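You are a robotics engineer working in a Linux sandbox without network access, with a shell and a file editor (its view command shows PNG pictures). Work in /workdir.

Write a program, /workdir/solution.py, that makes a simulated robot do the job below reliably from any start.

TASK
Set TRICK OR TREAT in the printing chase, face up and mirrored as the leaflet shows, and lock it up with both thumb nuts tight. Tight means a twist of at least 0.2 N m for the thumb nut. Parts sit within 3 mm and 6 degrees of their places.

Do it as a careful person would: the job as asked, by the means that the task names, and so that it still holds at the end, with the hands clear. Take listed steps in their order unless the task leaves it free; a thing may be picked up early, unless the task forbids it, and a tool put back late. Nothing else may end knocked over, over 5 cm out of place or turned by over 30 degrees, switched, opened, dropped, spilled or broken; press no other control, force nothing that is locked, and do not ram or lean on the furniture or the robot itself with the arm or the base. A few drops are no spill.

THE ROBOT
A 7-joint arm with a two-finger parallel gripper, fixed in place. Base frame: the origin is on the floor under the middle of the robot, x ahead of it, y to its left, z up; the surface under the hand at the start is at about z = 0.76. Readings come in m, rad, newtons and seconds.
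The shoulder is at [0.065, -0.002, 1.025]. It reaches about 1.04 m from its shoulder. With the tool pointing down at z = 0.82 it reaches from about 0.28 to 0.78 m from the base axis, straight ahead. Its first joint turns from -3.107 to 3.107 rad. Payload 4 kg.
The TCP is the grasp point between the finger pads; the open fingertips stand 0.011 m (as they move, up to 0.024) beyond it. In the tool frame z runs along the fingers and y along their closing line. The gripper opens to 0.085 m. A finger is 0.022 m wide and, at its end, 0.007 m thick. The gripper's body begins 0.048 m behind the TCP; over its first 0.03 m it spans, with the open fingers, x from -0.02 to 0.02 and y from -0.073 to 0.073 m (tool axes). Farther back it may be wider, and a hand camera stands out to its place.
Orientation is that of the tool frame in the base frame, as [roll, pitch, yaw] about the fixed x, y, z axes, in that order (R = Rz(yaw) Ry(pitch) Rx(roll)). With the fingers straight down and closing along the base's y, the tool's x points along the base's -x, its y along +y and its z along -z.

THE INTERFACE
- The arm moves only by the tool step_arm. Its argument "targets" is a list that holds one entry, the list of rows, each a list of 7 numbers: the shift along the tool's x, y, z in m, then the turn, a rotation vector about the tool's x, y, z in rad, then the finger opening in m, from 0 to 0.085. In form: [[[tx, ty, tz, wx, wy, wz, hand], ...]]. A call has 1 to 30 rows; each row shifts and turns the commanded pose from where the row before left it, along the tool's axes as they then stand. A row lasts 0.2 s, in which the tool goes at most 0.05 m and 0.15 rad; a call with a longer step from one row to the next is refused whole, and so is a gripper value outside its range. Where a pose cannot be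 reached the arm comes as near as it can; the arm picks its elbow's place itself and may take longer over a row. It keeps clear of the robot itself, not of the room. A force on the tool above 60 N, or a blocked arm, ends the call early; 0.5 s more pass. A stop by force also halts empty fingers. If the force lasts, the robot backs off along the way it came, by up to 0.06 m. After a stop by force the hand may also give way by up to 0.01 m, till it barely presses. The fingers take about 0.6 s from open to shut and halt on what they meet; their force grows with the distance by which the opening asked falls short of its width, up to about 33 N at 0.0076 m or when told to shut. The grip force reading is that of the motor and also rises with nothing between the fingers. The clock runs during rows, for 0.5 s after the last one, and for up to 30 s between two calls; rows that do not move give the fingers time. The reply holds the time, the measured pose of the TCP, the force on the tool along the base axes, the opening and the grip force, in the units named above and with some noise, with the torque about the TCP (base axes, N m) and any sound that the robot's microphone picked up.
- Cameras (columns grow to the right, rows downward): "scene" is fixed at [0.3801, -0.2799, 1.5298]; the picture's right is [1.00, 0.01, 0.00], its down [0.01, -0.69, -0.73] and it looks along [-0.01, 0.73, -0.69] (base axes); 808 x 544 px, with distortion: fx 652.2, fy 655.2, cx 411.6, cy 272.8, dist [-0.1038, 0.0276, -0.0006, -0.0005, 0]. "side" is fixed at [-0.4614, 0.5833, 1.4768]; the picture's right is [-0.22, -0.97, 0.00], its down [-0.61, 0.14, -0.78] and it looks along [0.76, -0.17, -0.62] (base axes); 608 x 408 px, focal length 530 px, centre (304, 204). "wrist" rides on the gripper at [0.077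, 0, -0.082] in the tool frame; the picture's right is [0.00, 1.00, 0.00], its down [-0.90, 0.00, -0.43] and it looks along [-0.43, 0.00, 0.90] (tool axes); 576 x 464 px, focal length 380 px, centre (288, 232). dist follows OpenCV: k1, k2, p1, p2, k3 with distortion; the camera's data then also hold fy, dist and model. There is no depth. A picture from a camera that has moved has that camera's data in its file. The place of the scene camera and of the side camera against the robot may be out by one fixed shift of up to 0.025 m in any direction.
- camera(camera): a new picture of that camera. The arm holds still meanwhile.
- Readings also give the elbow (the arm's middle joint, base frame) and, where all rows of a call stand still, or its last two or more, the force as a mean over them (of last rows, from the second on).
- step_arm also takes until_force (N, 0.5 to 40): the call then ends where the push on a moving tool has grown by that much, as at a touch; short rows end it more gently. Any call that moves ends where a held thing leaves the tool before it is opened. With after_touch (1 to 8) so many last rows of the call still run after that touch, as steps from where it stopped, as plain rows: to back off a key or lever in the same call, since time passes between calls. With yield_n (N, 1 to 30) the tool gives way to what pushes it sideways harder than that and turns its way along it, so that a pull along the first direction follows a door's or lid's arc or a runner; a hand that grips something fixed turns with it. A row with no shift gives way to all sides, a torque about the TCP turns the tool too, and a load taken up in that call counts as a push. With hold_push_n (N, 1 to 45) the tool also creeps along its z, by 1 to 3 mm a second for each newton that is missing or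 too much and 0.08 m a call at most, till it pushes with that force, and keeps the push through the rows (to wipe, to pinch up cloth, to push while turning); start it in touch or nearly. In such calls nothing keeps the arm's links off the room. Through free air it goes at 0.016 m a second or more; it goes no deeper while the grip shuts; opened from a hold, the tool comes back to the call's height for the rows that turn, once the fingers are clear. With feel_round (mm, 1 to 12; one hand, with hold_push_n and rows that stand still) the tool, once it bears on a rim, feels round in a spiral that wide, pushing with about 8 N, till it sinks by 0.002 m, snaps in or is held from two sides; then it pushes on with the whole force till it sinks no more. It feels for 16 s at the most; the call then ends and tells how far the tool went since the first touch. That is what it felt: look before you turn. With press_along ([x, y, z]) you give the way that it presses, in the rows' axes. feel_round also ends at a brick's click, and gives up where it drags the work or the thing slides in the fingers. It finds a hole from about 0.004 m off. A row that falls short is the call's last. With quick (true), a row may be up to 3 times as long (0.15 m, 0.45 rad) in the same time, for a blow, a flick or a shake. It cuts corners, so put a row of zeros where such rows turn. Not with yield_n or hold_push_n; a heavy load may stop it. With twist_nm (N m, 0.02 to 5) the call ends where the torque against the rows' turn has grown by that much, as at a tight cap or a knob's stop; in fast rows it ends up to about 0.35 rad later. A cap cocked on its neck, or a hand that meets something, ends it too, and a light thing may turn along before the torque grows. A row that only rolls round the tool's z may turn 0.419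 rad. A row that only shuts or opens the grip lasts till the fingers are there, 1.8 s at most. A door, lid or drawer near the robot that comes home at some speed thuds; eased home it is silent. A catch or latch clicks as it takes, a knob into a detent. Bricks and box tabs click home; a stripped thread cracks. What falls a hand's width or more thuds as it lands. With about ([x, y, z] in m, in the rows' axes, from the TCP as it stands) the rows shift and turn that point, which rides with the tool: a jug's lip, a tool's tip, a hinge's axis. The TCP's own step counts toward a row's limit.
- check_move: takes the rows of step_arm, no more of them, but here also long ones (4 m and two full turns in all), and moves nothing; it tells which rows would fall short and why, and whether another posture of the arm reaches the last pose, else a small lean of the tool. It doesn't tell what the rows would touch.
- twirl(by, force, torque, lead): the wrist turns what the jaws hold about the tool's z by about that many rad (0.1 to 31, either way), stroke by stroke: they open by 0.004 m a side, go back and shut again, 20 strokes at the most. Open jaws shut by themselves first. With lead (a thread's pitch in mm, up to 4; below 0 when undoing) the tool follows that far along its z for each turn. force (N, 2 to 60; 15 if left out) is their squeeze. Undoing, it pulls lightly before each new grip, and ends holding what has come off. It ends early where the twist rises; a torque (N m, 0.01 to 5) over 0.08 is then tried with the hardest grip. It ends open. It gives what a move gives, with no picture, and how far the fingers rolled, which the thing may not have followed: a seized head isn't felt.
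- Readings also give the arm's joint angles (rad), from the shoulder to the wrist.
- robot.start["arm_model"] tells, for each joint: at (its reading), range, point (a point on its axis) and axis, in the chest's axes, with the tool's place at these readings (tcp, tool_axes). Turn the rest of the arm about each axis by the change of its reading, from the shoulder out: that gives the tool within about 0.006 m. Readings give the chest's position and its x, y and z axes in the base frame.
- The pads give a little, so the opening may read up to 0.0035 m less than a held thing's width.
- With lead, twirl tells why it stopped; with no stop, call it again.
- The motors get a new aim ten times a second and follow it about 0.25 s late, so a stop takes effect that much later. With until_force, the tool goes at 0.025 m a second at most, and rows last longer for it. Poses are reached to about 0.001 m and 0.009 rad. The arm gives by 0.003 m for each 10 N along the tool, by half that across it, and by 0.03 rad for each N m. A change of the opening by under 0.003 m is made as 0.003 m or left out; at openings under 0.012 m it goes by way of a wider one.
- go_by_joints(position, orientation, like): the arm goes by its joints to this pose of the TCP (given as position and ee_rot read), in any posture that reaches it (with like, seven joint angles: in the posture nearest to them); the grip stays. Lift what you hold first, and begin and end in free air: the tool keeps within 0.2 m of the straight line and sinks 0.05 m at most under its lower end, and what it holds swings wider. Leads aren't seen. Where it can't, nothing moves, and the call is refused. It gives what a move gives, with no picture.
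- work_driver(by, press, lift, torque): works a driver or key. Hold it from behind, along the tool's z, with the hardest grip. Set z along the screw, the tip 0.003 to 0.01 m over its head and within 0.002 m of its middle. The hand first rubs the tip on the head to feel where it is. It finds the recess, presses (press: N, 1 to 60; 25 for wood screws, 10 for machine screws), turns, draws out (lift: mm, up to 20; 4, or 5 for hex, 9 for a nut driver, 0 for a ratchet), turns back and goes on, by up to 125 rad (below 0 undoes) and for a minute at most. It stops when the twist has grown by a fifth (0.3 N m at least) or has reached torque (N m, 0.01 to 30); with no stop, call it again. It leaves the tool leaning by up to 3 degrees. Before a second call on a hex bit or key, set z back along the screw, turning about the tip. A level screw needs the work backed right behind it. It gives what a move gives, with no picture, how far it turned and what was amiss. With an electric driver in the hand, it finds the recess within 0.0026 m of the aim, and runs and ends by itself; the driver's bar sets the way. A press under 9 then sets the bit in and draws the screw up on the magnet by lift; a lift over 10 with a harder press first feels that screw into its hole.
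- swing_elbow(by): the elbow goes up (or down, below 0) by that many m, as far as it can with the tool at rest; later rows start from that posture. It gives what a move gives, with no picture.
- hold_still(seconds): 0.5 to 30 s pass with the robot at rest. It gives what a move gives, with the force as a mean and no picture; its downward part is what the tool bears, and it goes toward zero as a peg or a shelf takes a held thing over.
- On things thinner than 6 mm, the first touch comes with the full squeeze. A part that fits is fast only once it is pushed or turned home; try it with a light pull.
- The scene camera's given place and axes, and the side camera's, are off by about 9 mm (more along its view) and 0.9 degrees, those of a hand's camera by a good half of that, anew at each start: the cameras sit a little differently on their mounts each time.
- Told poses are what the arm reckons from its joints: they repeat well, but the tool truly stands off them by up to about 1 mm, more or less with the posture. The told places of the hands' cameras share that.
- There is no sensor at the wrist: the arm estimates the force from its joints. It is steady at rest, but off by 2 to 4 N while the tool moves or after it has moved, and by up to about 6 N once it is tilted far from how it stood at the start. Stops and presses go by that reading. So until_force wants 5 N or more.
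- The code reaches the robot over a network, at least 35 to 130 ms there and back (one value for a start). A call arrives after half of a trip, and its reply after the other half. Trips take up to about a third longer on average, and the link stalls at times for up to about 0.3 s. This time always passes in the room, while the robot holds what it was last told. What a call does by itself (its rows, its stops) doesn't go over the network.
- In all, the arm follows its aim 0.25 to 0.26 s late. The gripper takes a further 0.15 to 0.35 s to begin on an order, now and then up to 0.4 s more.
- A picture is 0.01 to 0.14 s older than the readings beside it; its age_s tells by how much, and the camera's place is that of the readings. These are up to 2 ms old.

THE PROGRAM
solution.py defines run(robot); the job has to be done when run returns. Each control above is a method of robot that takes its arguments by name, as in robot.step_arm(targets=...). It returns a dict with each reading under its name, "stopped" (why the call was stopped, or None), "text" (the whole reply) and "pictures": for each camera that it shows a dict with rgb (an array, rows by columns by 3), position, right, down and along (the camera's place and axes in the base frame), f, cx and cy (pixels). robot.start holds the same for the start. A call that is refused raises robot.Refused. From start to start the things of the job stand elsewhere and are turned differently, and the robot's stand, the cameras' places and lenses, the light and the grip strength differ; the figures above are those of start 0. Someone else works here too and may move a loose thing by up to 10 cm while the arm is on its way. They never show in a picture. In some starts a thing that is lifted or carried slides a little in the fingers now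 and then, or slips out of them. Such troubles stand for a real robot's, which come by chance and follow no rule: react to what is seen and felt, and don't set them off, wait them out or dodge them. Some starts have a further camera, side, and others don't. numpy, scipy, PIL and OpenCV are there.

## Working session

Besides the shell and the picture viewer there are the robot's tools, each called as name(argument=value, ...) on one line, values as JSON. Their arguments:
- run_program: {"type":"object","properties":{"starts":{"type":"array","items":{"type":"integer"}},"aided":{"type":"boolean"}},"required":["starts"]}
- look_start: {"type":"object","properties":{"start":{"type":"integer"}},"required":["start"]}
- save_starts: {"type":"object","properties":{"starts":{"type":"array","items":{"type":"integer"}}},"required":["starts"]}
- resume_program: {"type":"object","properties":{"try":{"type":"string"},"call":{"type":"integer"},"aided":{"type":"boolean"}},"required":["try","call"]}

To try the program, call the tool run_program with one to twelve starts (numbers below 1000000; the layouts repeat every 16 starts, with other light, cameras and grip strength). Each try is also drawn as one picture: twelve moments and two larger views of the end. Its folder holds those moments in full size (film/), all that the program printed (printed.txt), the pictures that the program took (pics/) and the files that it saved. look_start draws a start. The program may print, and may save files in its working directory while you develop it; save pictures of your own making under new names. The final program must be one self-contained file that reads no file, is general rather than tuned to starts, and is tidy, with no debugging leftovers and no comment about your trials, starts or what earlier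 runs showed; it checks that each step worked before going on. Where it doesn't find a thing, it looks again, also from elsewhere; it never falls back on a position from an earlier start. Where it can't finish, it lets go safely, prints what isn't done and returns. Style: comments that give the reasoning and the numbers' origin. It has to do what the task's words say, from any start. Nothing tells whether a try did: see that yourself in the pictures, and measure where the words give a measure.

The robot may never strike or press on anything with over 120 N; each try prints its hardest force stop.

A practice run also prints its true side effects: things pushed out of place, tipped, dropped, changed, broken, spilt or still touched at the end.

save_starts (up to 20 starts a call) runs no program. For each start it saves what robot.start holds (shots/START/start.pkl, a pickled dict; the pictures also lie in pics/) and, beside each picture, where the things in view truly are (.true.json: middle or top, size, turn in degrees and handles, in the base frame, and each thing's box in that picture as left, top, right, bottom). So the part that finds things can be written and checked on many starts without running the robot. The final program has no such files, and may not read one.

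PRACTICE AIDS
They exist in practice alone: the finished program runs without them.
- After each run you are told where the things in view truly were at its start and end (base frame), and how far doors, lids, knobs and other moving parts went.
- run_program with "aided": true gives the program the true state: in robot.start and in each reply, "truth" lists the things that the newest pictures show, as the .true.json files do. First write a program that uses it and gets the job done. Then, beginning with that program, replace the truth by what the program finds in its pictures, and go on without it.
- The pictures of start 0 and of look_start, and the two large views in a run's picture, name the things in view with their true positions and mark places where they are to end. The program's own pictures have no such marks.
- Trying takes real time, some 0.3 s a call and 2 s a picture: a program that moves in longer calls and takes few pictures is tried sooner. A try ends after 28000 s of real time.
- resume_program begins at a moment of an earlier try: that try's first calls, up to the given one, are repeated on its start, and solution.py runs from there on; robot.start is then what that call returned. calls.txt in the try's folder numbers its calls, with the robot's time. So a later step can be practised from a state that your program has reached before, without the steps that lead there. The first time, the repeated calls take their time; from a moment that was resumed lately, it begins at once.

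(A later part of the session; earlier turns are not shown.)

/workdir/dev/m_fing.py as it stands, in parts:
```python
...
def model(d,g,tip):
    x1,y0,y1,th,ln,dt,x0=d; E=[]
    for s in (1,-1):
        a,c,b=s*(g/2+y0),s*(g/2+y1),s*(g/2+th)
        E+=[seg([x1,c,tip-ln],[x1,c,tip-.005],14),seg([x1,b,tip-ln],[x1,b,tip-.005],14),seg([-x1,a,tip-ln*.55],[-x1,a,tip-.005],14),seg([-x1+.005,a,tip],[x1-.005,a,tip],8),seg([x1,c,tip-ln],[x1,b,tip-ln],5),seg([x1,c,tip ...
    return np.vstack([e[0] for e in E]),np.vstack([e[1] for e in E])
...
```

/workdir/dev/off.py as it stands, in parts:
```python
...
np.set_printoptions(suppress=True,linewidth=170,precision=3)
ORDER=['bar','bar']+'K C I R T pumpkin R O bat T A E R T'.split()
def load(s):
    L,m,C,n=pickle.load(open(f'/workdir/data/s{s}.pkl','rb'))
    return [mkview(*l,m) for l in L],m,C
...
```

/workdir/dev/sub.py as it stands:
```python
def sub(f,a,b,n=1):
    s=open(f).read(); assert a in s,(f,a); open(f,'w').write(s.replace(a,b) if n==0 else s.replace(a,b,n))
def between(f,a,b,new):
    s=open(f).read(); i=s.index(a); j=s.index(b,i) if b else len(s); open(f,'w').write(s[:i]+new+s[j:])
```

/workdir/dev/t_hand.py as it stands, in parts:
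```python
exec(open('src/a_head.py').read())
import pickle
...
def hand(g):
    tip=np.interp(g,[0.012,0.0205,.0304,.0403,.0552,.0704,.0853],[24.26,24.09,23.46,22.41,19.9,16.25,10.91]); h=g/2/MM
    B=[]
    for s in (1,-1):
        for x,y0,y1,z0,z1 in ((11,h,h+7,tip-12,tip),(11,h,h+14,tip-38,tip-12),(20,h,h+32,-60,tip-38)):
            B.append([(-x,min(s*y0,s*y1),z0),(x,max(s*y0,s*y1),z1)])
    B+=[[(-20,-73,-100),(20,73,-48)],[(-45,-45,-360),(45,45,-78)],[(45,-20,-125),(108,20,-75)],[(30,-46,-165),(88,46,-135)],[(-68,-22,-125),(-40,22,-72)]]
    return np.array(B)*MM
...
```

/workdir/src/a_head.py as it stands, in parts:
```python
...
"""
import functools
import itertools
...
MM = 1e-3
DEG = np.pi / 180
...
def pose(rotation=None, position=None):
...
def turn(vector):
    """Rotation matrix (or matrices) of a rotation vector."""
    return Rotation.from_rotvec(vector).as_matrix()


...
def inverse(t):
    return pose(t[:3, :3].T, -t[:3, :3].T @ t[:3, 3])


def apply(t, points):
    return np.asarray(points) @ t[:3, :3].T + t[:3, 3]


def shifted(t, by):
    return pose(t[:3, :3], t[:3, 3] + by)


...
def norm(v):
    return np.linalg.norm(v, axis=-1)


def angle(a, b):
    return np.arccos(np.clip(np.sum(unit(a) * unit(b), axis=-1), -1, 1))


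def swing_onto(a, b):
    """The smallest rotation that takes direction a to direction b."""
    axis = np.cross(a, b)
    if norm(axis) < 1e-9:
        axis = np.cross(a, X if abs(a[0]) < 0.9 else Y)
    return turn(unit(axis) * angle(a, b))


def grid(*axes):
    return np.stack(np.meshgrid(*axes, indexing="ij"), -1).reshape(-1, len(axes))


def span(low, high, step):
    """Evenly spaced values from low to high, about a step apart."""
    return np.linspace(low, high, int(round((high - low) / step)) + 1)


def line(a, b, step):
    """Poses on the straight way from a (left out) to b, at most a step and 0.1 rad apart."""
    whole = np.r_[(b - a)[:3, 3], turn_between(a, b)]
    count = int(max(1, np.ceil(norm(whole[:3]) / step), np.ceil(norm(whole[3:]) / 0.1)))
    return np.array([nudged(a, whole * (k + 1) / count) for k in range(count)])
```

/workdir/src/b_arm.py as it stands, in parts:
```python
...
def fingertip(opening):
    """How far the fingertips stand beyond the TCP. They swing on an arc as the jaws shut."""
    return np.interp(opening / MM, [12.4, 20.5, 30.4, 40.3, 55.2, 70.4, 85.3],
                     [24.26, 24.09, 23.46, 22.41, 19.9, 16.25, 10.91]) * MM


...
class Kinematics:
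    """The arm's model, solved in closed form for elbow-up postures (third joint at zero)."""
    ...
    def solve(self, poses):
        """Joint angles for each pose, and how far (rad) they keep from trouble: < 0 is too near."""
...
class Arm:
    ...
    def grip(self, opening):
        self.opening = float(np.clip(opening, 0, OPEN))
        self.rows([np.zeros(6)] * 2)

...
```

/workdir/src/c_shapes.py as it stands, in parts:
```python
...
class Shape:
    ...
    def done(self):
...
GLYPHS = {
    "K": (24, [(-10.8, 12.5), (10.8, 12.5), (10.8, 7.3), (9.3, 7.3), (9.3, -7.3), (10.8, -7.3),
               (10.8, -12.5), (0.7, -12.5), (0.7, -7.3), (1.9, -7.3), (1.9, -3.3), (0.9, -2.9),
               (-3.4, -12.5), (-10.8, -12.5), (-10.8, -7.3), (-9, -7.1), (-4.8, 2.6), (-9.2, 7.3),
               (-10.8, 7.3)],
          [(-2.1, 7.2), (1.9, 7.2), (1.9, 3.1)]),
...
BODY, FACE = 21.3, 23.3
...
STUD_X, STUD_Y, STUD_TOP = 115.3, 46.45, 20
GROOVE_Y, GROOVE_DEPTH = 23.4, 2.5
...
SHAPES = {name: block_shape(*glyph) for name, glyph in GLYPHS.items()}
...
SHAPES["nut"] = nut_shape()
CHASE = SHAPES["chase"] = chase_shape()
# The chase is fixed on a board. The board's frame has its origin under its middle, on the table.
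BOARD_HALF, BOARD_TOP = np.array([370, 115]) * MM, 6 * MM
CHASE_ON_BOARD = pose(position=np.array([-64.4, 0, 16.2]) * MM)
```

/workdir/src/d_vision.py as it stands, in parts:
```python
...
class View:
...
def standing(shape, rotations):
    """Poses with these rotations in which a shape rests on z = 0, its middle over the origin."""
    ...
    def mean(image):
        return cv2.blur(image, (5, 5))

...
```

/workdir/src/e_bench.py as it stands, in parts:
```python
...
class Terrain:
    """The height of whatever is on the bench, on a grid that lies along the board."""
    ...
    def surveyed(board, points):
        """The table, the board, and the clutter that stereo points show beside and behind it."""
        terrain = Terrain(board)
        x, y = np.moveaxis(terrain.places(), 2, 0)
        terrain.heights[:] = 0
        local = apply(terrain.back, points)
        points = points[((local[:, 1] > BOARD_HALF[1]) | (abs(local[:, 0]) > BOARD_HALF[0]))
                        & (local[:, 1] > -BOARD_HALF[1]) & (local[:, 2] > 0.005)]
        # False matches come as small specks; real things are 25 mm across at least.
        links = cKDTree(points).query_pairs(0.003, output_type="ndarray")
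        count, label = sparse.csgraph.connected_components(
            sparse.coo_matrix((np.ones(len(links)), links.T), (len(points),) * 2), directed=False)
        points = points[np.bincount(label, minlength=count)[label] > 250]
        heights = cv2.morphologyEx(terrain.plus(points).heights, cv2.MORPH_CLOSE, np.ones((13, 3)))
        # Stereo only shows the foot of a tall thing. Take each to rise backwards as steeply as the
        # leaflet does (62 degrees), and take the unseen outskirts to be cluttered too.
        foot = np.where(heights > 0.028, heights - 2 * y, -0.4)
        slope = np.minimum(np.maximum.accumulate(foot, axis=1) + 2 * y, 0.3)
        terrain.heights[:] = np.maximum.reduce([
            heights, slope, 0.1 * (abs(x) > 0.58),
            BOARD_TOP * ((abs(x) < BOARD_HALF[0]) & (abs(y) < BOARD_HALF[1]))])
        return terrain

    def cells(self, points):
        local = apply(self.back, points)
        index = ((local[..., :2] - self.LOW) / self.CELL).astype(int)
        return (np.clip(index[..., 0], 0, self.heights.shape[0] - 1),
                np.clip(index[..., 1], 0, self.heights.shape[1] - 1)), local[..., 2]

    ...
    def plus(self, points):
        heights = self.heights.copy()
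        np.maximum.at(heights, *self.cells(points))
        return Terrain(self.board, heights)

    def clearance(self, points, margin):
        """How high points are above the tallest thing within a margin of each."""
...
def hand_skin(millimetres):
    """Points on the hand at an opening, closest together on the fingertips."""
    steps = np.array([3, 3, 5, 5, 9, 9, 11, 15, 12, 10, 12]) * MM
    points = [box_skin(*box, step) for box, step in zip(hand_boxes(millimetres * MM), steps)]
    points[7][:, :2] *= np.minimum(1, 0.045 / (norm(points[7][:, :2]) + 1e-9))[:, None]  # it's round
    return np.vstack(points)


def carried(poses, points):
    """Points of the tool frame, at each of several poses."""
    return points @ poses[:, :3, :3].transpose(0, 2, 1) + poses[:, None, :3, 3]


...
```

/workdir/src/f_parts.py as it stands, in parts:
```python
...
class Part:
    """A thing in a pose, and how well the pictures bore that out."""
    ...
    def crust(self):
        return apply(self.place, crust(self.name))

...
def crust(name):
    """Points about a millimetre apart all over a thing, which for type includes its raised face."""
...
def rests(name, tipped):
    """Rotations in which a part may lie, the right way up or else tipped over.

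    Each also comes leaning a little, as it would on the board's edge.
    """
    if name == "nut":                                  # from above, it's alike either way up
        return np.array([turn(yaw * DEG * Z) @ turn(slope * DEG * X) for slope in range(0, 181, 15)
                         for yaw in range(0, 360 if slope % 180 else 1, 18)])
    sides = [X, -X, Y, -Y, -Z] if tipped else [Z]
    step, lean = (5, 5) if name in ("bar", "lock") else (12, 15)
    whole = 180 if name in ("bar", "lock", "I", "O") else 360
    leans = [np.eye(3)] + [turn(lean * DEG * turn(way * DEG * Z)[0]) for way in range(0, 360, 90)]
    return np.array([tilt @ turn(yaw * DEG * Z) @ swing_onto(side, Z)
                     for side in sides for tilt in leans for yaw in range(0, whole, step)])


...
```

View /workdir/view/a.png

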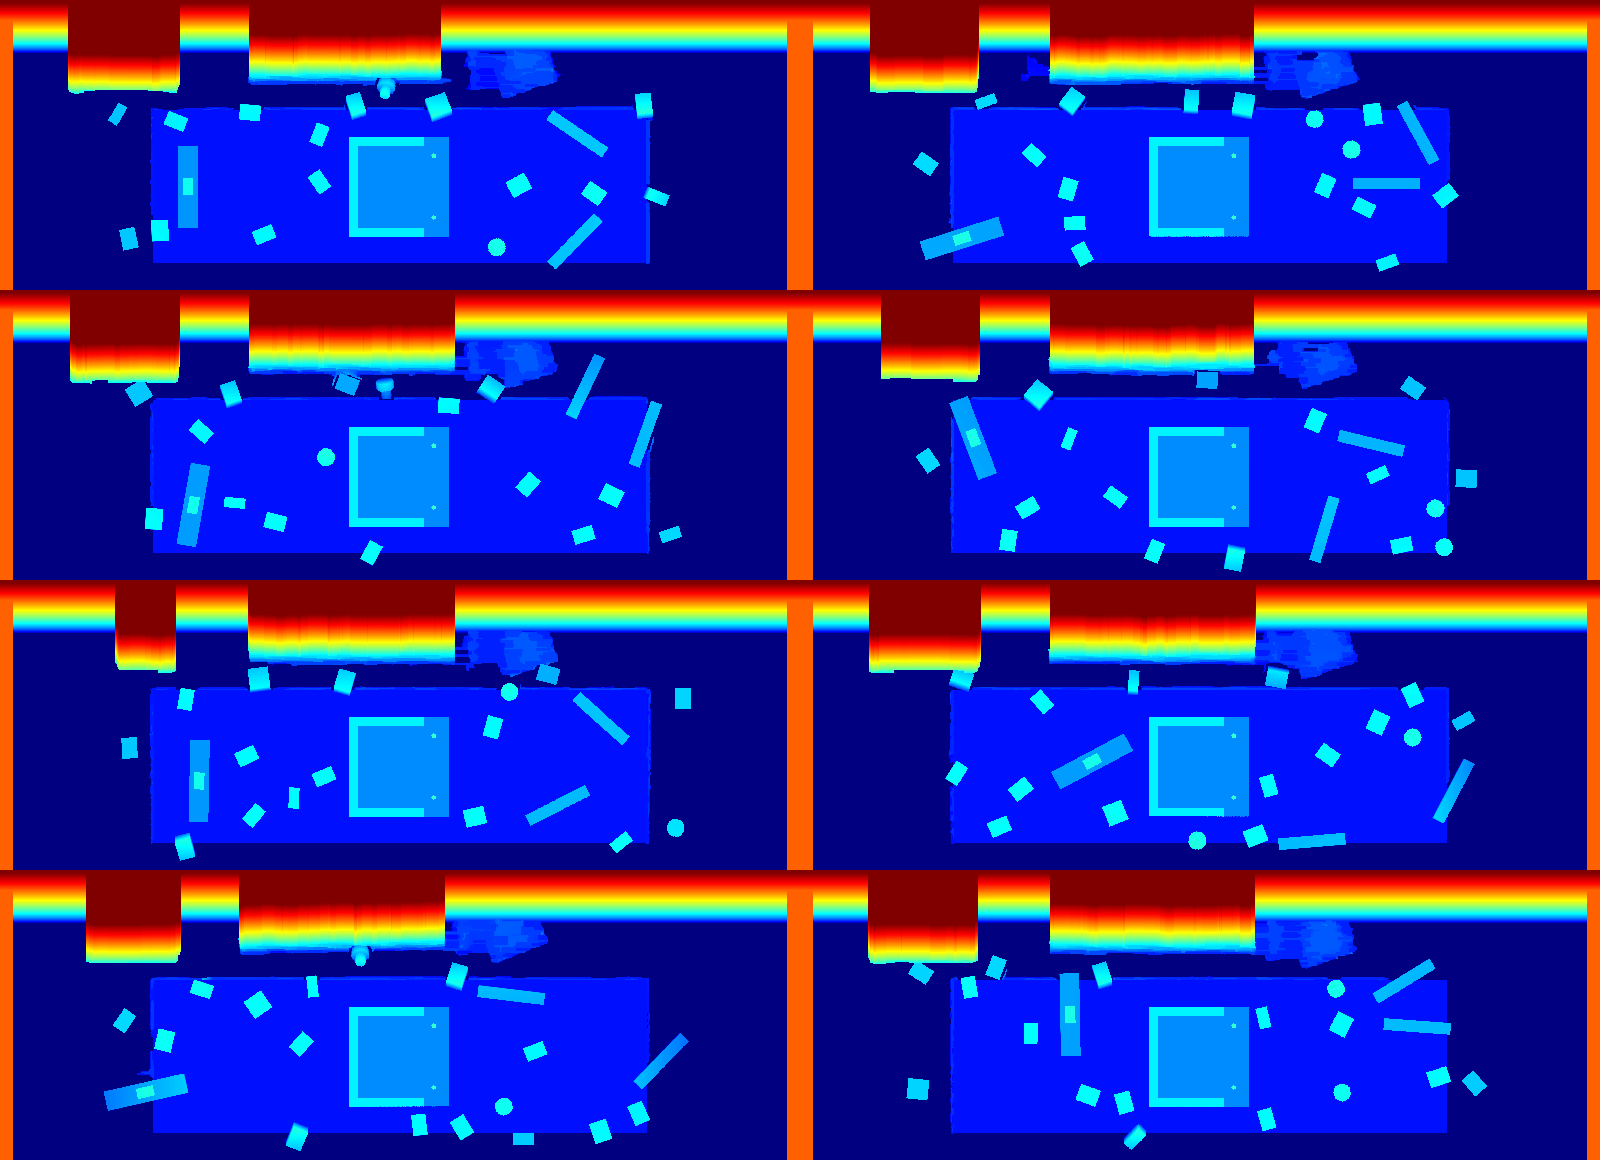

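```bash
cd /workdir && git init -q . 2>/dev/null; printf 'runs\ndata\nshots\npics\nview\nstart0\n' > .gitignore; mv src/g_job.py src/h_job.py; cat > src/g_plan.py <<'E'


# ---------------------------------------------------------------------------------- grips

BACK = 0.05                                           # the hand comes in straight from this far
STEEPEST = 60 * DEG                                   # leaning more, the palm meets the table
# Room to leave, from ample to scant: between each open pad and the part, and round the hand.
ROOMS = ((6 * MM, 4.5 * MM), (4 * MM, 3 * MM), (2.5 * MM, 1.5 * MM))


def backed(tool, distance):
    return tool @ pose(position=-distance * Z)


def last_tips(name, face, down):
    """Where the fingertips may be, in a part's frame, for the grip that sets it in the chase.

    They stay 1.5 mm or more above the bars and walls (a block), the floor (a bar), the lock bar
    (its knob) or the type (a nut). On a block they also keep off its left-hand neighbour.
    """
    height = {"bar": 4.5, "lock": 14.5, "nut": 16.5}.get(name, 14.2) * MM + 11 * MM * abs(down[0])
    if name == "bar":
        return grid(span(-0.03, 0.03, 0.015), [0], [height])
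    overhang = 11 * MM * abs(down[2]) + max(0, down[0]) * (FACE * MM + 0.003 - height)
    return [[max(0, face[:, 0].min() + overhang + 0.7 * MM) * (name in GLYPHS), 0, height]]


@functools.cache
def grips(name, last):
    """Ways to hold a part: the tool's poses in the part's frame, the widths held, and their costs."""
    piece = SHAPES[name].solids[-1]                   # the body, the knob or the head
    middle, found = piece.mean(0), []
    turns = range(0, 180, 15) if name == "nut" else [0] if last or name == "bar" else [0, 90]
    most = {"nut": 0, "bar": 30}.get(name, 18) if last else 48 if name == "lock" else 180
    for across, pitch in itertools.product(turn(np.outer(turns, DEG * Z)) @ Y, range(-most, most + 1, 6)):
        width, side = np.ptp(piece @ across), np.cross(across, Z)
        half = 4 * MM if name == "nut" else np.ptp(piece @ side) / 2
        face = grid(span(-half, half, MM), span(piece[:, 2].min(), piece[:, 2].max(), MM)) @ [side, Z]
        down = turn(pitch * DEG * across) @ -Z
        sideways = np.cross(across, down)
        offsets = span(-1, 1, 0.5) * (0.03 if name == "bar" else 0.008)
        for tip in last_tips(name, face, down) if last else \
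                middle + grid(span(-0.006, 0.009, 0.003), offsets) @ [down, sideways]:
            touch = np.sum((abs((face - tip) @ sideways) < 11 * MM) & ((face - tip) @ down < 0))
            if touch < 60 or name == "lock" and tip[2] - 11 * MM * abs(sideways[2]) < 13.5 * MM:
                continue                              # too few square mm, or the bar is in the way
            cost = 40 / touch + 10 * abs((tip - middle) @ sideways) + last * abs(pitch) / 40
            found += [(pose(np.c_[np.cross(y, down), y, down], tip - fingertip(width) * down),
                       width, cost) for y in (across, -across)]
    return tuple(np.array(column) for column in zip(*found))


@dataclasses.dataclass
class Plan:
    """How to hold a part, and where to take it: to its own place if last, else to the board."""
    hold: np.ndarray
    width: float
    opening: float
    place: np.ndarray
    last: bool


class Planner:
    """Chooses grips that the arm can reach, and that keep the hand clear of a terrain."""

    def __init__(self, model, terrain):
        self.model, self.terrain = model, terrain

    def strain(self, tools):
        """A cost for each pose of the tool, infinite if the arm can't come straight in to it."""
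        tilt = angle(tools[:, :3, 2], -Z)
        room = np.full(len(tools), -1.0)
        near = tilt < STEEPEST
        if near.any():
            room[near] = np.minimum(*(self.model.solve(backed(tools[near], b))[1] for b in (0, BACK)))
        return np.where(room > 0, 0.6 * tilt ** 2 + 2 * np.maximum(0.25 - room, 0), np.inf)

    def clear(self, tool, width, room):
        gap, margin = room
        way = np.array([backed(tool, share * BACK) for share in (0, 0.2, 0.5, 1)])
        return all(self.terrain.clearance(carried(poses, hand_skin(round(opening / MM))), margin).min()
                   > 1.5 * MM for poses, opening in ((way[:1], width), (way, width + 2 * gap)))

    def direct(self, part, goals, room):
        """A grip that takes a part where it lies and also sets it in one of its goal poses."""
        holds, widths, costs = grips(part.name, True)
        ends = np.array([self.strain(goal @ holds) for goal in goals])
        costs = costs + self.strain(part.place @ holds) + ends.min(0)
        for k in np.argsort(costs)[:np.isfinite(costs).sum()]:
            if self.clear(part.place @ holds[k], widths[k], room):
                return Plan(holds[k], widths[k], widths[k] + 2 * room[0], goals[ends[:, k].argmin()], True)
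        return None

    @functools.cached_property
    def spots(self):
        """The freest spots on the board, preferring those at which the arm is at ease."""
        terrain = self.terrain
        free = ndimage.distance_transform_edt(terrain.heights < BOARD_TOP + 0.002) * terrain.CELL
        spots = apply(terrain.board, grid(span(-0.3, 0.3, 0.025), span(-0.05, 0.05, 0.025), [BOARD_TOP]))
        merit = np.minimum(free[terrain.cells(spots)[0]], 0.07) \
            - 0.5 * np.maximum(abs(norm(spots[:, :2]) - 0.6) - 0.07, 0)
        return spots[np.argsort(-merit)[:12]]

    def aside(self, part, slope, room):
        """A grip that takes a part to a free spot, and rests it there at a slope from upright."""
        holds, widths, costs = grips(part.name, False)
        ups = turn(slope * holds[:, :3, 1]) @ Z       # the jaws' closing line stays level
        tilt = angle(holds[:, :3, 2], -ups)
        costs = costs + self.strain(part.place @ holds) + np.where(tilt < STEEPEST, 0.6 * tilt ** 2, np.inf)
        yaws = turn(span(0, 345, 15)[:, None] * DEG * Z)
        for k in np.argsort(costs)[:np.isfinite(costs).sum()]:
            rests = standing(part.shape, yaws @ swing_onto(ups[k], Z))
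            skin = apply(rests[0] @ holds[k], hand_skin(round(widths[k] / MM)))
            if skin[:, 2].min() < 2.5 * MM or not self.clear(part.place @ holds[k], widths[k], room):
                continue
            places = np.array([shifted(rest, spot) for spot in self.spots for rest in rests])
            strains = self.strain(places @ holds[k]) + 0.002 * np.arange(len(places))
            for j in np.argsort(strains)[:min(40, np.isfinite(strains).sum())]:
                outline = apply(places[j], crust(part.name)[::20])
                if self.terrain.clearance(outline, 0.018).min() > -0.003 \
                        and self.clear(places[j] @ holds[k], widths[k], ROOMS[0]):
                    return Plan(holds[k], widths[k], widths[k] + 2 * room[0], places[j], False)
        return None

    def plan(self, part, goals):
        """Straight to its place if that leaves fair room, else by way of the board.

        The hand can turn a part by about 100 degrees, so one that is upside down is laid on its
        side first. A nut lies at 70 degrees, on its rim and its shank.
        """
        slopes = [0] + ([70, -70] if part.name == "nut" else []) + [90, -90] if part.lean > 1.75 else [0]
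        ample, fair, scant = ROOMS
        plans = itertools.chain(
            (self.direct(part, goals, room) for room in (ample, fair) if goals),
            (self.aside(part, slope * DEG, room) for room in (ample, fair) for slope in slopes),
            (self.direct(part, goals, scant) for _ in goals[:1]),
            (self.aside(part, slope * DEG, scant) for slope in slopes))
        return next(filter(None, plans), None)


# The leaflet's picture of the forme: mirror-image type, which reads from right to left.
ROWS = {46.8: "K C I R T", 0: "pumpkin R O bat", -46.8: "T A E R T"}


def forme():
    """Each part's name and place in the chase's frame (mm), in the leaflet's order."""
    places = [("bar", (50.8, side * GROOVE_Y, -GROOVE_DEPTH)) for side in (1, -1)]
    for y, row in ROWS.items():
        widths = [GLYPHS[name][0] for name in row.split()]
        places += [(name, (end - width / 2, y, 0))
                   for name, width, end in zip(row.split(), widths, np.cumsum(widths))]
    places += [("lock", (STUD_X, 0, 0))] + [("nut", (STUD_X, side * STUD_Y, 12)) for side in (1, -1)]
    return [Part(name, pose(position=np.multiply(place, MM))) for name, place in places]


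def alike(name, place):
    """The poses in which a part looks the same as in this one."""
    count = 24 if name == "nut" else 2 if name in TWO_WAY else 1
    return [place @ pose(turn(2 * np.pi * k / count * Z)) for k in range(count)]
E
python3 - <<'E'
exec(open('dev/sub.py').read())
sub('src/a_head.py','import functools','import dataclasses\nimport functools')
sub('src/f_parts.py','name in ("bar", "lock", "I", "O") else 360','name in TWO_WAY else 360')
sub('src/c_shapes.py','CHASE = SHAPES','TWO_WAY = ("bar", "lock", "I", "O")                   # alike after half a turn\nCHASE = SHAPES')
E
cat > dev/t_plan.py <<'E'
exec(open('dev/off.py').read())
K=Kinematics(pickle.load(open('shots/0/start.pkl','rb')))
for s in map(int,sys.argv[1:]):
    V,m,C=load(s); t=time.time(); board=C@inverse(CHASE_ON_BOARD)
    P=np.load(f'data/p{s}.npy'); parts=[Part(*p) for p in pickle.load(open(f'data/f{s}.pkl','rb'))]
    for p in parts: P=P[p.gap(P)>.005]
    bench=Terrain.surveyed(board,P).plus(Part('chase',C).crust); done=[]; out=[]
    for slot in forme():
        goals=alike(slot.name,C@slot.place)
        def pl(p): return Planner(K,bench.plus(np.vstack([q.crust for q in parts+done if q is not p]))).plan(p,goals)
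        cands=[(pl(p),p) for p in parts if p.name==slot.name]
        plan,p=max(cands,key=lambda c:(c[0] is not None, c[0] and c[0].last))
        txt=''
        for i in range(4):
            if plan is None: txt+=' NONE'; break
            tl=lambda T: round(angle((T@plan.hold)[:3,2],-Z)/DEG)
            gap=round((plan.opening-plan.width)/2e-3,1)
            if plan.last:
                if gap<6 or tl(plan.place)>6 or tl(p.place)>26: txt+=f' d{tl(p.place)}>{tl(plan.place)}g{gap:g}'
                break
            txt+=f' [L{p.lean/DEG:.0f} r{norm(p.middle[:2]):.2f} {tl(p.place)}>{tl(plan.place)}g{gap:g}w{plan.width*1e3:.0f}]'
            p.place=plan.place; plan=pl(p)
        if txt: out.append(slot.name+txt+';')
        parts.remove(p); done.append(Part(slot.name,goals[0]))
    print(s,'%.0fs'%(time.time()-t),*out,flush=True)
E
export OMP_NUM_THREADS=1 OPENCV_FOR_THREADS_NUM=1; python3 dev/t_plan.py 16 17 18 19 21 22 23 > /tmp/a.txt 2>&1 & timeout 570 python3 dev/t_plan.py 24 25 26 28 29 30 20; wait; cat /tmp/a.txt
```

```text
24 3s K [L12 r0.77 27>36g6w24]; I d12>12g6; bat [L17 r0.70 8>24g6w29]; R [L0 r0.81 18>18g6w22]; T [L15 r0.72 15>30g6w20];
25 3s C NONE; O d4>18g6; bat NONE; R [L16 r0.77 16>30g6w22]; T [L0 r0.75 12>12g6w20]; nut NONE;
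26 1s K d19>12g6; bat [L15 r0.79 24>30g6w30]; R [L0 r0.80 24>24g6w22]; T NONE; lock [L2 r0.79 18>18g6w14];
28 1s K [L13 r0.70 3>12g6w24]; R d18>18g6; bat [L13 r0.76 5>18g6w29]; T d12>12g6; T NONE;
29 1s T [L22 r0.70 8>30g6w20]; T [L0 r0.84 54>54g2.5w20]; T NONE; lock d11>12g6;
30 2s C d13>12g6; I [L16 r0.77 14>30g6w14]; T [L1 r0.79 13>12g6w20]; A NONE; T NONE;
20 3s bar NONE; I [L0 r0.65 12>12g6w14]; bat d7>18g6; A [L18 r0.68 8>12g6w21]; E [L14 r0.83 33>30g6w30]; R [L20 r0.91 54>54g6w30]; nut NONE;
16 1s K d10>18g6; T d12>12g6;
17 3s C [L14 r0.80 35>42g6w30]; bat [L17 r0.75 12>24g6w29]; A [L0 r0.76 12>12g6w21]; R [L0 r0.84 36>36g6w30]; lock d18>18g6;
18 1s bar d12>12g6; pumpkin d6>18g6; R d12>12g4;
19 4s O d19>12g6; R d18>12g6; T [L1 r0.42 1>0g6w20]; nut NONE;
21 2s I d16>12g6; T [L0 r0.75 12>12g6w20]; R [L0 r0.81 36>36g4w30]; T [L18 r0.71 13>30g6w20];
22 1s O d15>12g6; bat d5>12g6; E [L22 r0.73 23>30g6w16]; T NONE; lock [L1 r0.81 24>24g6w24];
23 3s bar [L0 r0.75 6>6g6w16]; pumpkin [L12 r0.71 13>18g6w25]; bat d25>12g6; T d12>12g6; nut NONE; nut NONE;
```

```bash
cd /workdir && python3 - <<'E'
exec(open('dev/sub.py').read())
f='src/g_plan.py'
between(f,'@functools.cache\ndef grips','@dataclasses','''@functools.cache
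def grips(name, last):
    """Ways to hold a part: the tool's poses and the closing lines in its frame, widths and costs.

    The hand may be pitched any way about the closing line. Far out, where the arm only reaches
    with the hand leaning, it may also be rolled a little, though never for the last grip.
    """
    piece = SHAPES[name].solids[-1]                   # the body, the knob or the head
    middle, found = piece.mean(0), []
    turns = range(0, 180, 15) if name == "nut" else [0] if last or name == "bar" else [0, 90]
    most = {"nut": 0, "bar": 30}.get(name, 18) if last else 48 if name == "lock" else 180
    rolls = [0] if last or name in ("nut", "lock") else [0, 7, -7, 14, -14]
    for across, pitch in itertools.product(turn(np.outer(turns, DEG * Z)) @ Y, range(-most, most + 1, 6)):
        width, side = np.ptp(piece @ across), np.cross(across, Z)
        half = 4 * MM if name == "nut" else np.ptp(piece @ side) / 2
        face = grid(span(-half, half, MM), span(piece[:, 2].min(), piece[:, 2].max(), MM)) @ [side, Z]
        down = turn(pitch * DEG * across) @ -Z
        sideways = np.cross(across, down)
        offsets = span(-1, 1, 0.5) * (0.03 if name == "bar" else 0.008)
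        turned = [(roll, turn(roll * DEG * sideways) @ np.c_[np.cross(y, down), y, down])
                  for roll in rolls for y in (across, -across)]
        for tip in last_tips(name, face, down) if last else \\
                middle + grid(span(-0.006, 0.009, 0.003), offsets) @ [down, sideways]:
            touch = np.sum((abs((face - tip) @ sideways) < 11 * MM) & ((face - tip) @ down < 0))
            if touch < 60 or name == "lock" and tip[2] - 11 * MM * abs(sideways[2]) < 13.5 * MM:
                continue                              # too few square mm, or the bar is in the way
            cost = 40 / touch + 10 * abs((tip - middle) @ sideways) + last * abs(pitch) / 40
            found += [(pose(axes, tip - fingertip(width) * axes[:, 2]), across, width,
                       cost + abs(roll) / 25) for roll, axes in turned if touch > 20 * abs(roll)]
    return tuple(np.array(column) for column in zip(*found))


''')
sub(f,'holds, widths, costs = grips(part.name, True)','holds, _, widths, costs = grips(part.name, True)')
between(f,'    def aside(','# The leaflet','''    def aside(self, part, slopes, room):
        """A grip that takes a part to a free spot, and rests it there at a slope from upright.

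        Unless that is upright, the part is turned so that the hand can right it further.
        """
        holds, across, widths, costs = grips(part.name, False)
        ups = np.array([turn(slope * DEG * across) @ Z for slope in slopes])
        tilts = angle(holds[:, :3, 2], -ups)
        ups, tilt = ups[tilts.argmin(0), np.arange(len(holds))], tilts.min(0)
        costs = costs + self.strain(part.place @ holds) + np.where(tilt < STEEPEST, 0.6 * tilt ** 2, np.inf)
        yaws = turn(span(0, 345, 15)[:, None] * DEG * Z)
        onward = {}
        for k in np.argsort(costs)[:np.isfinite(costs).sum()]:
            lowest = (apply(holds[k], hand_skin(round(widths[k] / MM))) @ ups[k]).min()
            if lowest < (part.shape.corners @ ups[k]).min() + 2.5 * MM \\
                    or not self.clear(part.place @ holds[k], widths[k], room):
                continue
            rests = standing(part.shape, yaws @ swing_onto(ups[k], Z))
            places = np.array([shifted(rest, spot) for spot in self.spots for rest in rests])
            strains = self.strain(places @ holds[k]) + 0.002 * np.arange(len(places))
            for j in np.argsort(strains)[:min(40, np.isfinite(strains).sum())]:
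                there, key = Part(part.name, places[j]), (j, *ups[k].round(2))
                if self.terrain.clearance(there.crust[::20], 0.018).min() < -0.003 \\
                        or not self.clear(there.place @ holds[k], widths[k], ROOMS[0]):
                    continue
                if key not in onward and len(onward) < 40:
                    onward[key] = there.lean < 0.1 or self.aside(there, stages(there)[-2], ROOMS[0])
                if onward.get(key):
                    return Plan(holds[k], widths[k], widths[k] + 2 * room[0], there.place, False)
            if len(onward) >= 40:
                break
        return None

    def plan(self, part, goals):
        """Straight to its place if that leaves fair room, else by way of the board."""
        ample, fair, scant = ROOMS
        plans = itertools.chain(
            (self.direct(part, goals, room) for room in (ample, fair) if goals),
            (self.aside(part, slopes, room) for slopes in stages(part) for room in (ample, fair)),
            (self.direct(part, goals, scant) for _ in goals[:1]),
            (self.aside(part, slopes, scant) for slopes in stages(part)))
        return next(filter(None, plans), None)


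def stages(part):
    """Slopes (degrees) at which a part can rest, from upright down to the way it lies now.

    The hand can turn a part by little more than a right angle at a time. A nut lies at 70 degrees,
    on its rim and its shank, or at 90 on its rim.
    """
    side = (70, -70, 90, -90) if part.name == "nut" else (90, -90)
    return [(0,), side, (180,)][:1 + (part.lean > 45 * DEG) + (part.lean > 120 * DEG)]


''')
E
export OMP_NUM_THREADS=1 OPENCV_FOR_THREADS_NUM=1; python3 dev/t_plan.py 19 22 23 28 20 > /tmp/a.txt 2>&1 & timeout 570 python3 dev/t_plan.py 25 26 29 30; wait; cat /tmp/a.txt
```

```text
25 5s C NONE; O d4>18g6; bat [L0 r0.85 43>42g2.5w30]; R [L16 r0.77 16>30g6w22]; T [L0 r0.75 12>12g6w20]; nut [L66 r0.71 18>6g6w26] [L90 r0.65 48>42g6w26];
26 2s K d19>12g6; bat [L15 r0.79 24>30g6w30]; R [L0 r0.80 24>24g6w22]; T [L90 r0.73 18>18g6w30] [L90 r0.63 42>48g6w30]; lock [L2 r0.79 18>18g6w14];
29 2s T [L22 r0.70 8>30g6w20]; T [L0 r0.84 25>25g2.5w20]; T [L90 r0.72 18>18g6w30] [L90 r0.58 48>42g6w30]; lock d11>12g6;
30 2s C d13>12g6; I [L16 r0.77 14>30g6w14]; T [L1 r0.79 13>12g6w20]; A [L74 r0.76 10>6g6w30] [L90 r0.61 48>42g6w30]; T NONE;
19 4s O d19>12g6; R d18>12g6; T [L1 r0.42 1>0g6w20]; nut NONE;
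22 2s O d15>12g6; bat d5>12g6; E [L22 r0.73 23>30g6w16]; T [L90 r0.78 18>18g6w30] [L90 r0.66 36>54g6w30]; lock [L1 r0.81 24>24g6w24];
23 3s bar [L0 r0.75 6>6g6w16]; pumpkin [L12 r0.71 13>18g6w25]; bat d25>12g6; T d12>12g6; nut NONE; nut NONE;
28 2s K [L13 r0.70 3>12g6w24]; R d18>18g6; bat [L13 r0.76 5>18g6w29]; T d12>12g6; T [L90 r0.67 0>0g6w30] [L90 r0.59 36>54g6w30];
20 3s bar [L0 r0.81 14>14g6w16]; I [L0 r0.65 12>12g6w14]; bat d7>18g6; A [L18 r0.68 8>12g6w21]; E [L14 r0.83 33>30g6w30]; R [L20 r0.91 52>54g6w30]; nut NONE;
```

```bash
cd /workdir && cat > dev/t_dbg.py <<'E'
exec(open('dev/off.py').read())
K=Kinematics(pickle.load(open('shots/0/start.pkl','rb')))
for a in sys.argv[1:]:
    s,n=a.split(':'); s=int(s)
    V,m,C=load(s); board=C@inverse(CHASE_ON_BOARD)
    P=np.load(f'data/p{s}.npy'); parts=[Part(*p) for p in pickle.load(open(f'data/f{s}.pkl','rb'))]
    for p in parts: P=P[p.gap(P)>.005]
    bench=Terrain.surveyed(board,P).plus(Part('chase',C).crust)
    p=max((p for p in parts if p.name==n),key=lambda p:apply(inverse(board),p.middle)[1])
    L=inverse(board)@p.place; print(a,apply(L,p.shape.middle)*1e3,'axes',L[:3,:3].T.round(2).tolist(),'r',norm(p.middle[:2]))
    pl=Planner(K,bench)
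    holds,ac,w,c=grips(n,False); st=pl.strain(p.place@holds); ok=np.flatnonzero(np.isfinite(st)); print(len(holds),len(ok))
    for room in ROOMS:
        cl=[k for k in ok if pl.clear(p.place@holds[k],w[k],room)]
        print(' clear',len(cl),sorted({round(angle(holds[k][:3,2],-Z)/DEG) for k in cl}))
    best=max(ok,key=lambda k:bench.clearance(apply(p.place@holds[k],hand_skin(round(w[k]/MM)+5)),.0015).min())
    sk=hand_skin(round(w[best]/MM)+5); cl=bench.clearance(apply(p.place@holds[best],sk),.0015); print(' best',cl.min(),sk[cl.argmin()],apply(L@holds[best],sk[cl.argmin()]))
    for sl in stages(p): print(' ',sl,pl.aside(p,sl,ROOMS[2]) is not None)
E
python3 dev/t_dbg.py 25:C 30:T 19:nut 20:nut 23:nut
```

```text
25:C [-79.452 137.156   9.836] axes [[-0.0, -0.0, -1.0], [-0.94, 0.35, 0.0], [0.35, 0.94, -0.0]] r 0.7298605407517565
23740 1569
 clear 0 []
 clear 0 []
 clear 0 []
 best -0.003175741561665224 [0.002 0.021 0.023] [-0.101  0.139  0.016]
  (0,) False
  (90, -90) False
30:T [-357.854  130.186   13.964] axes [[-0.3, -0.88, 0.38], [0.95, -0.32, 0.0], [0.12, 0.36, 0.92]] r 0.87251250004844
24320 534
 clear 0 []
 clear 0 []
 clear 0 []
 best 0.0006938257875883647 [-0.011  0.025  0.023] [-0.338  0.114  0.008]
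  (0,) False
19:nut [-59.298 149.62   18.895] axes [[-0.99, -0.1, -0.06], [-0.12, 0.72, 0.69], [-0.02, 0.69, -0.72]] r 0.6802408770755338
21826 3650
 clear 0 []
 clear 0 []
 clear 0 []
 best -0.000962147006696501 [0.005 0.019 0.023] [-0.041  0.159  0.013]
  (0,) False
  (70, -70, 90, -90) False
  (180,) False
20:nut [-21.38  145.771  19.329] axes [[-0.97, 0.23, 0.04], [0.19, 0.68, 0.71], [0.14, 0.7, -0.7]] r 0.7154997284297161
21826 3432
 clear 0 []
 clear 0 []
 clear 0 []
 best -0.0014902011006784344 [ 0.008 -0.022  0.023] [-0.047  0.159  0.017]
  (0,) False
  (70, -70, 90, -90) False
  (180,) False
23:nut [422.448  64.995  15.058] axes [[0.79, 0.62, -0.0], [0.62, -0.79, -0.0], [-0.0, -0.0, -1.0]] r 0.9102908388857796
21826 853
 clear 39 [126, 132, 138, 144, 150]
 clear 39 [126, 132, 138, 144, 150]
 clear 39 [126, 132, 138, 144, 150]
 best 0.003529754202076796 [-0.011 -0.022  0.023] [0.412 0.085 0.004]
  (0,) False
  (70, -70, 90, -90) False
  (180,) False
```

```bash
cd /workdir && python3 - <<'E'
exec(open('dev/sub.py').read())
f='src/g_plan.py'
between(f,'    piece = SHAPES[name].solids[-1]  ','@dataclasses','''    shape, found = SHAPES[name], []
    pieces = shape.solids if name == "nut" and not last else shape.solids[-1:]   # body, knob or head
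    turns = range(0, 180, 15) if name == "nut" else [0] if last or name == "bar" else [0, 90]
    most = {"nut": 0, "bar": 30}.get(name, 18) if last else 180
    rolls = [0] if last or len(shape.solids) > 1 else [0, 7, -7, 14, -14]
    for piece, across, pitch in itertools.product(
            pieces, turn(np.outer(turns, DEG * Z)) @ Y, range(-most, most + 1, 6)):
        middle, width, side = piece.mean(0), np.ptp(piece @ across), np.cross(across, Z)
        half = 4 * MM if name == "nut" else np.ptp(piece @ side) / 2
        face = grid(span(-half, half, MM), span(piece[:, 2].min(), piece[:, 2].max(), MM)) @ [side, Z]
        down = turn(pitch * DEG * across) @ -Z
        sideways = np.cross(across, down)
        pad = grid(span(-0.011, 0.011, 0.002), span(-0.04, 0, 0.002), [width / 2 + 2 * MM]) \\
            @ [sideways, down, across]
        offsets = span(-1, 1, 0.5) * (0.03 if name == "bar" else 0.008)
        turned = [(roll, turn(roll * DEG * sideways) @ np.c_[np.cross(y, down), y, down])
                  for roll in rolls for y in (across, -across)]
        for tip in last_tips(name, face, down) if last else \\
                middle + grid(span(-0.006, 0.009, 0.003), offsets) @ [down, sideways]:
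            touch = np.sum((abs((face - tip) @ sideways) < 11 * MM) & ((face - tip) @ down < 0))
            if touch < 60 or len(shape.solids) > 1 and shape.gap(tip + pad).min() < 1.5 * MM:
                continue                              # too few square mm, or a wider piece in the way
            cost = 40 / touch + 10 * abs((tip - middle) @ sideways) + last * abs(pitch) / 40
            found += [(pose(axes, tip - fingertip(width) * axes[:, 2]), across, width,
                       cost + abs(roll) / 25) for roll, axes in turned if touch > 14 * abs(roll)]
    return tuple(np.array(column) for column in zip(*found))


''')
between(f,'        onward = {}','    def plan(','''        dead_ends = set()
        for k in np.argsort(costs)[:np.isfinite(costs).sum()]:
            hold, width = holds[k], widths[k]
            lowest = (apply(hold, hand_skin(round(width / MM))) @ ups[k]).min()
            if lowest < (part.shape.corners @ ups[k]).min() + 2.5 * MM \\
                    or not self.clear(part.place @ hold, width, room):
                continue
            rests = standing(part.shape, yaws @ swing_onto(ups[k], Z))
            places = np.array([shifted(rest, spot) for spot in self.spots for rest in rests])
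            strains = self.strain(places @ hold) + 0.002 * np.arange(len(places))
            for j in np.argsort(strains)[:np.isfinite(strains).sum()]:
                there, attitude = Part(part.name, places[j]), tuple(places[j, :3, 2].round(1))
                if attitude in dead_ends or self.terrain.clearance(there.crust[::20], 0.018).min() < -0.003 \\
                        or not self.clear(there.place @ hold, width, ROOMS[0]):
                    continue
                if there.lean < 0.1 or self.aside(there, stages(there)[-2], ROOMS[0]):
                    return Plan(hold, width, width + 2 * room[0], there.place, False)
                dead_ends.add(attitude)
        return None

''')
f='src/e_bench.py'
sub(f,'''        points = points[((local[:, 1] > BOARD_HALF[1]) | (abs(local[:, 0]) > BOARD_HALF[0]))
                        & (local[:, 1] > -BOARD_HALF[1]) & (local[:, 2] > 0.005)]
''','''        points = points[(np.abs(local[:, :2]) > BOARD_HALF + 0.006).any(1)
                        & (local[:, 1] > -BOARD_HALF[1]) & (local[:, 2] > 0.005)]
''')
for g in ('t_plan','t_dbg','t_ter'): sub(f'dev/{g}.py','p.gap(P)>.005','p.gap(P)>.009')
E
export OMP_NUM_THREADS=1 OPENCV_FOR_THREADS_NUM=1; python3 dev/t_plan.py 19 22 23 28 20 21 > /tmp/a.txt 2>&1 & timeout 570 python3 dev/t_plan.py 25 26 29 30 17; wait; cat /tmp/a.txt
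```

```text
25 6s C [L90 r0.73 6>6g6w30] [L90 r0.65 36>54g6w30]; O d4>18g6; bat [L0 r0.85 24>24g2.5w30]; R [L16 r0.77 11>24g6w22]; T [L0 r0.75 12>12g6w20]; nut [L66 r0.71 18>6g6w26] [L90 r0.65 48>42g6w26];
26 2s K d19>12g6; bat [L15 r0.79 24>30g6w30]; R [L0 r0.80 24>24g6w22]; T [L90 r0.73 18>18g6w30] [L90 r0.63 42>48g6w30]; lock [L2 r0.79 18>18g6w14];
29 2s T [L22 r0.70 8>30g6w20]; T [L0 r0.84 31>31g4w20]; T [L90 r0.72 18>18g6w30] [L90 r0.58 48>42g6w30]; lock d11>12g6;
30 2s C d13>12g6; I [L16 r0.77 14>30g6w14]; T [L1 r0.79 13>12g6w20]; A [L74 r0.76 10>6g6w30] [L90 r0.61 37>54g6w30]; T NONE;
17 1s C [L14 r0.80 22>31g6w30]; bat [L17 r0.75 12>24g6w29]; A [L0 r0.76 12>12g6w21]; R [L0 r0.84 36>36g6w30]; lock d18>18g6;
19 5s O d19>12g6; R d18>12g6; T [L1 r0.42 1>0g6w20]; nut [L136 r0.68 23>24g6w14] [L180 r0.58 48>42g6w14] [L90 r0.58 48>42g6w26];
22 2s O d15>12g6; bat d5>12g6; E [L22 r0.73 23>30g6w16]; T [L90 r0.78 18>18g6w30] [L90 r0.66 36>54g6w30]; lock [L1 r0.81 24>24g6w24];
23 2s bar [L0 r0.75 6>6g6w16]; pumpkin [L12 r0.71 13>18g6w25]; bat d25>12g6; T d12>12g6; nut [L180 r0.84 48>42g6w14] [L90 r0.55 36>54g6w26]; nut [L180 r0.91 48>42g6w14] [L90 r0.55 36>54g6w26];
28 2s K [L13 r0.70 3>12g6w24]; R d18>18g6; bat [L13 r0.76 5>18g6w29]; T d12>12g6; T [L90 r0.67 0>0g6w30] [L90 r0.59 37>54g6w30];
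20 3s bar [L0 r0.81 14>14g6w16]; I [L0 r0.65 12>12g6w14]; bat d7>18g6; A [L18 r0.68 8>12g6w21]; E [L14 r0.83 33>30g6w30]; R [L20 r0.91 31>50g6w22]; nut [L135 r0.72 35>42g6w14] [L90 r0.55 48>42g6w26];
21 2s I d16>12g6; T [L0 r0.75 12>12g6w20]; R [L0 r0.81 36>36g4w30]; T [L18 r0.71 13>30g6w20];
```

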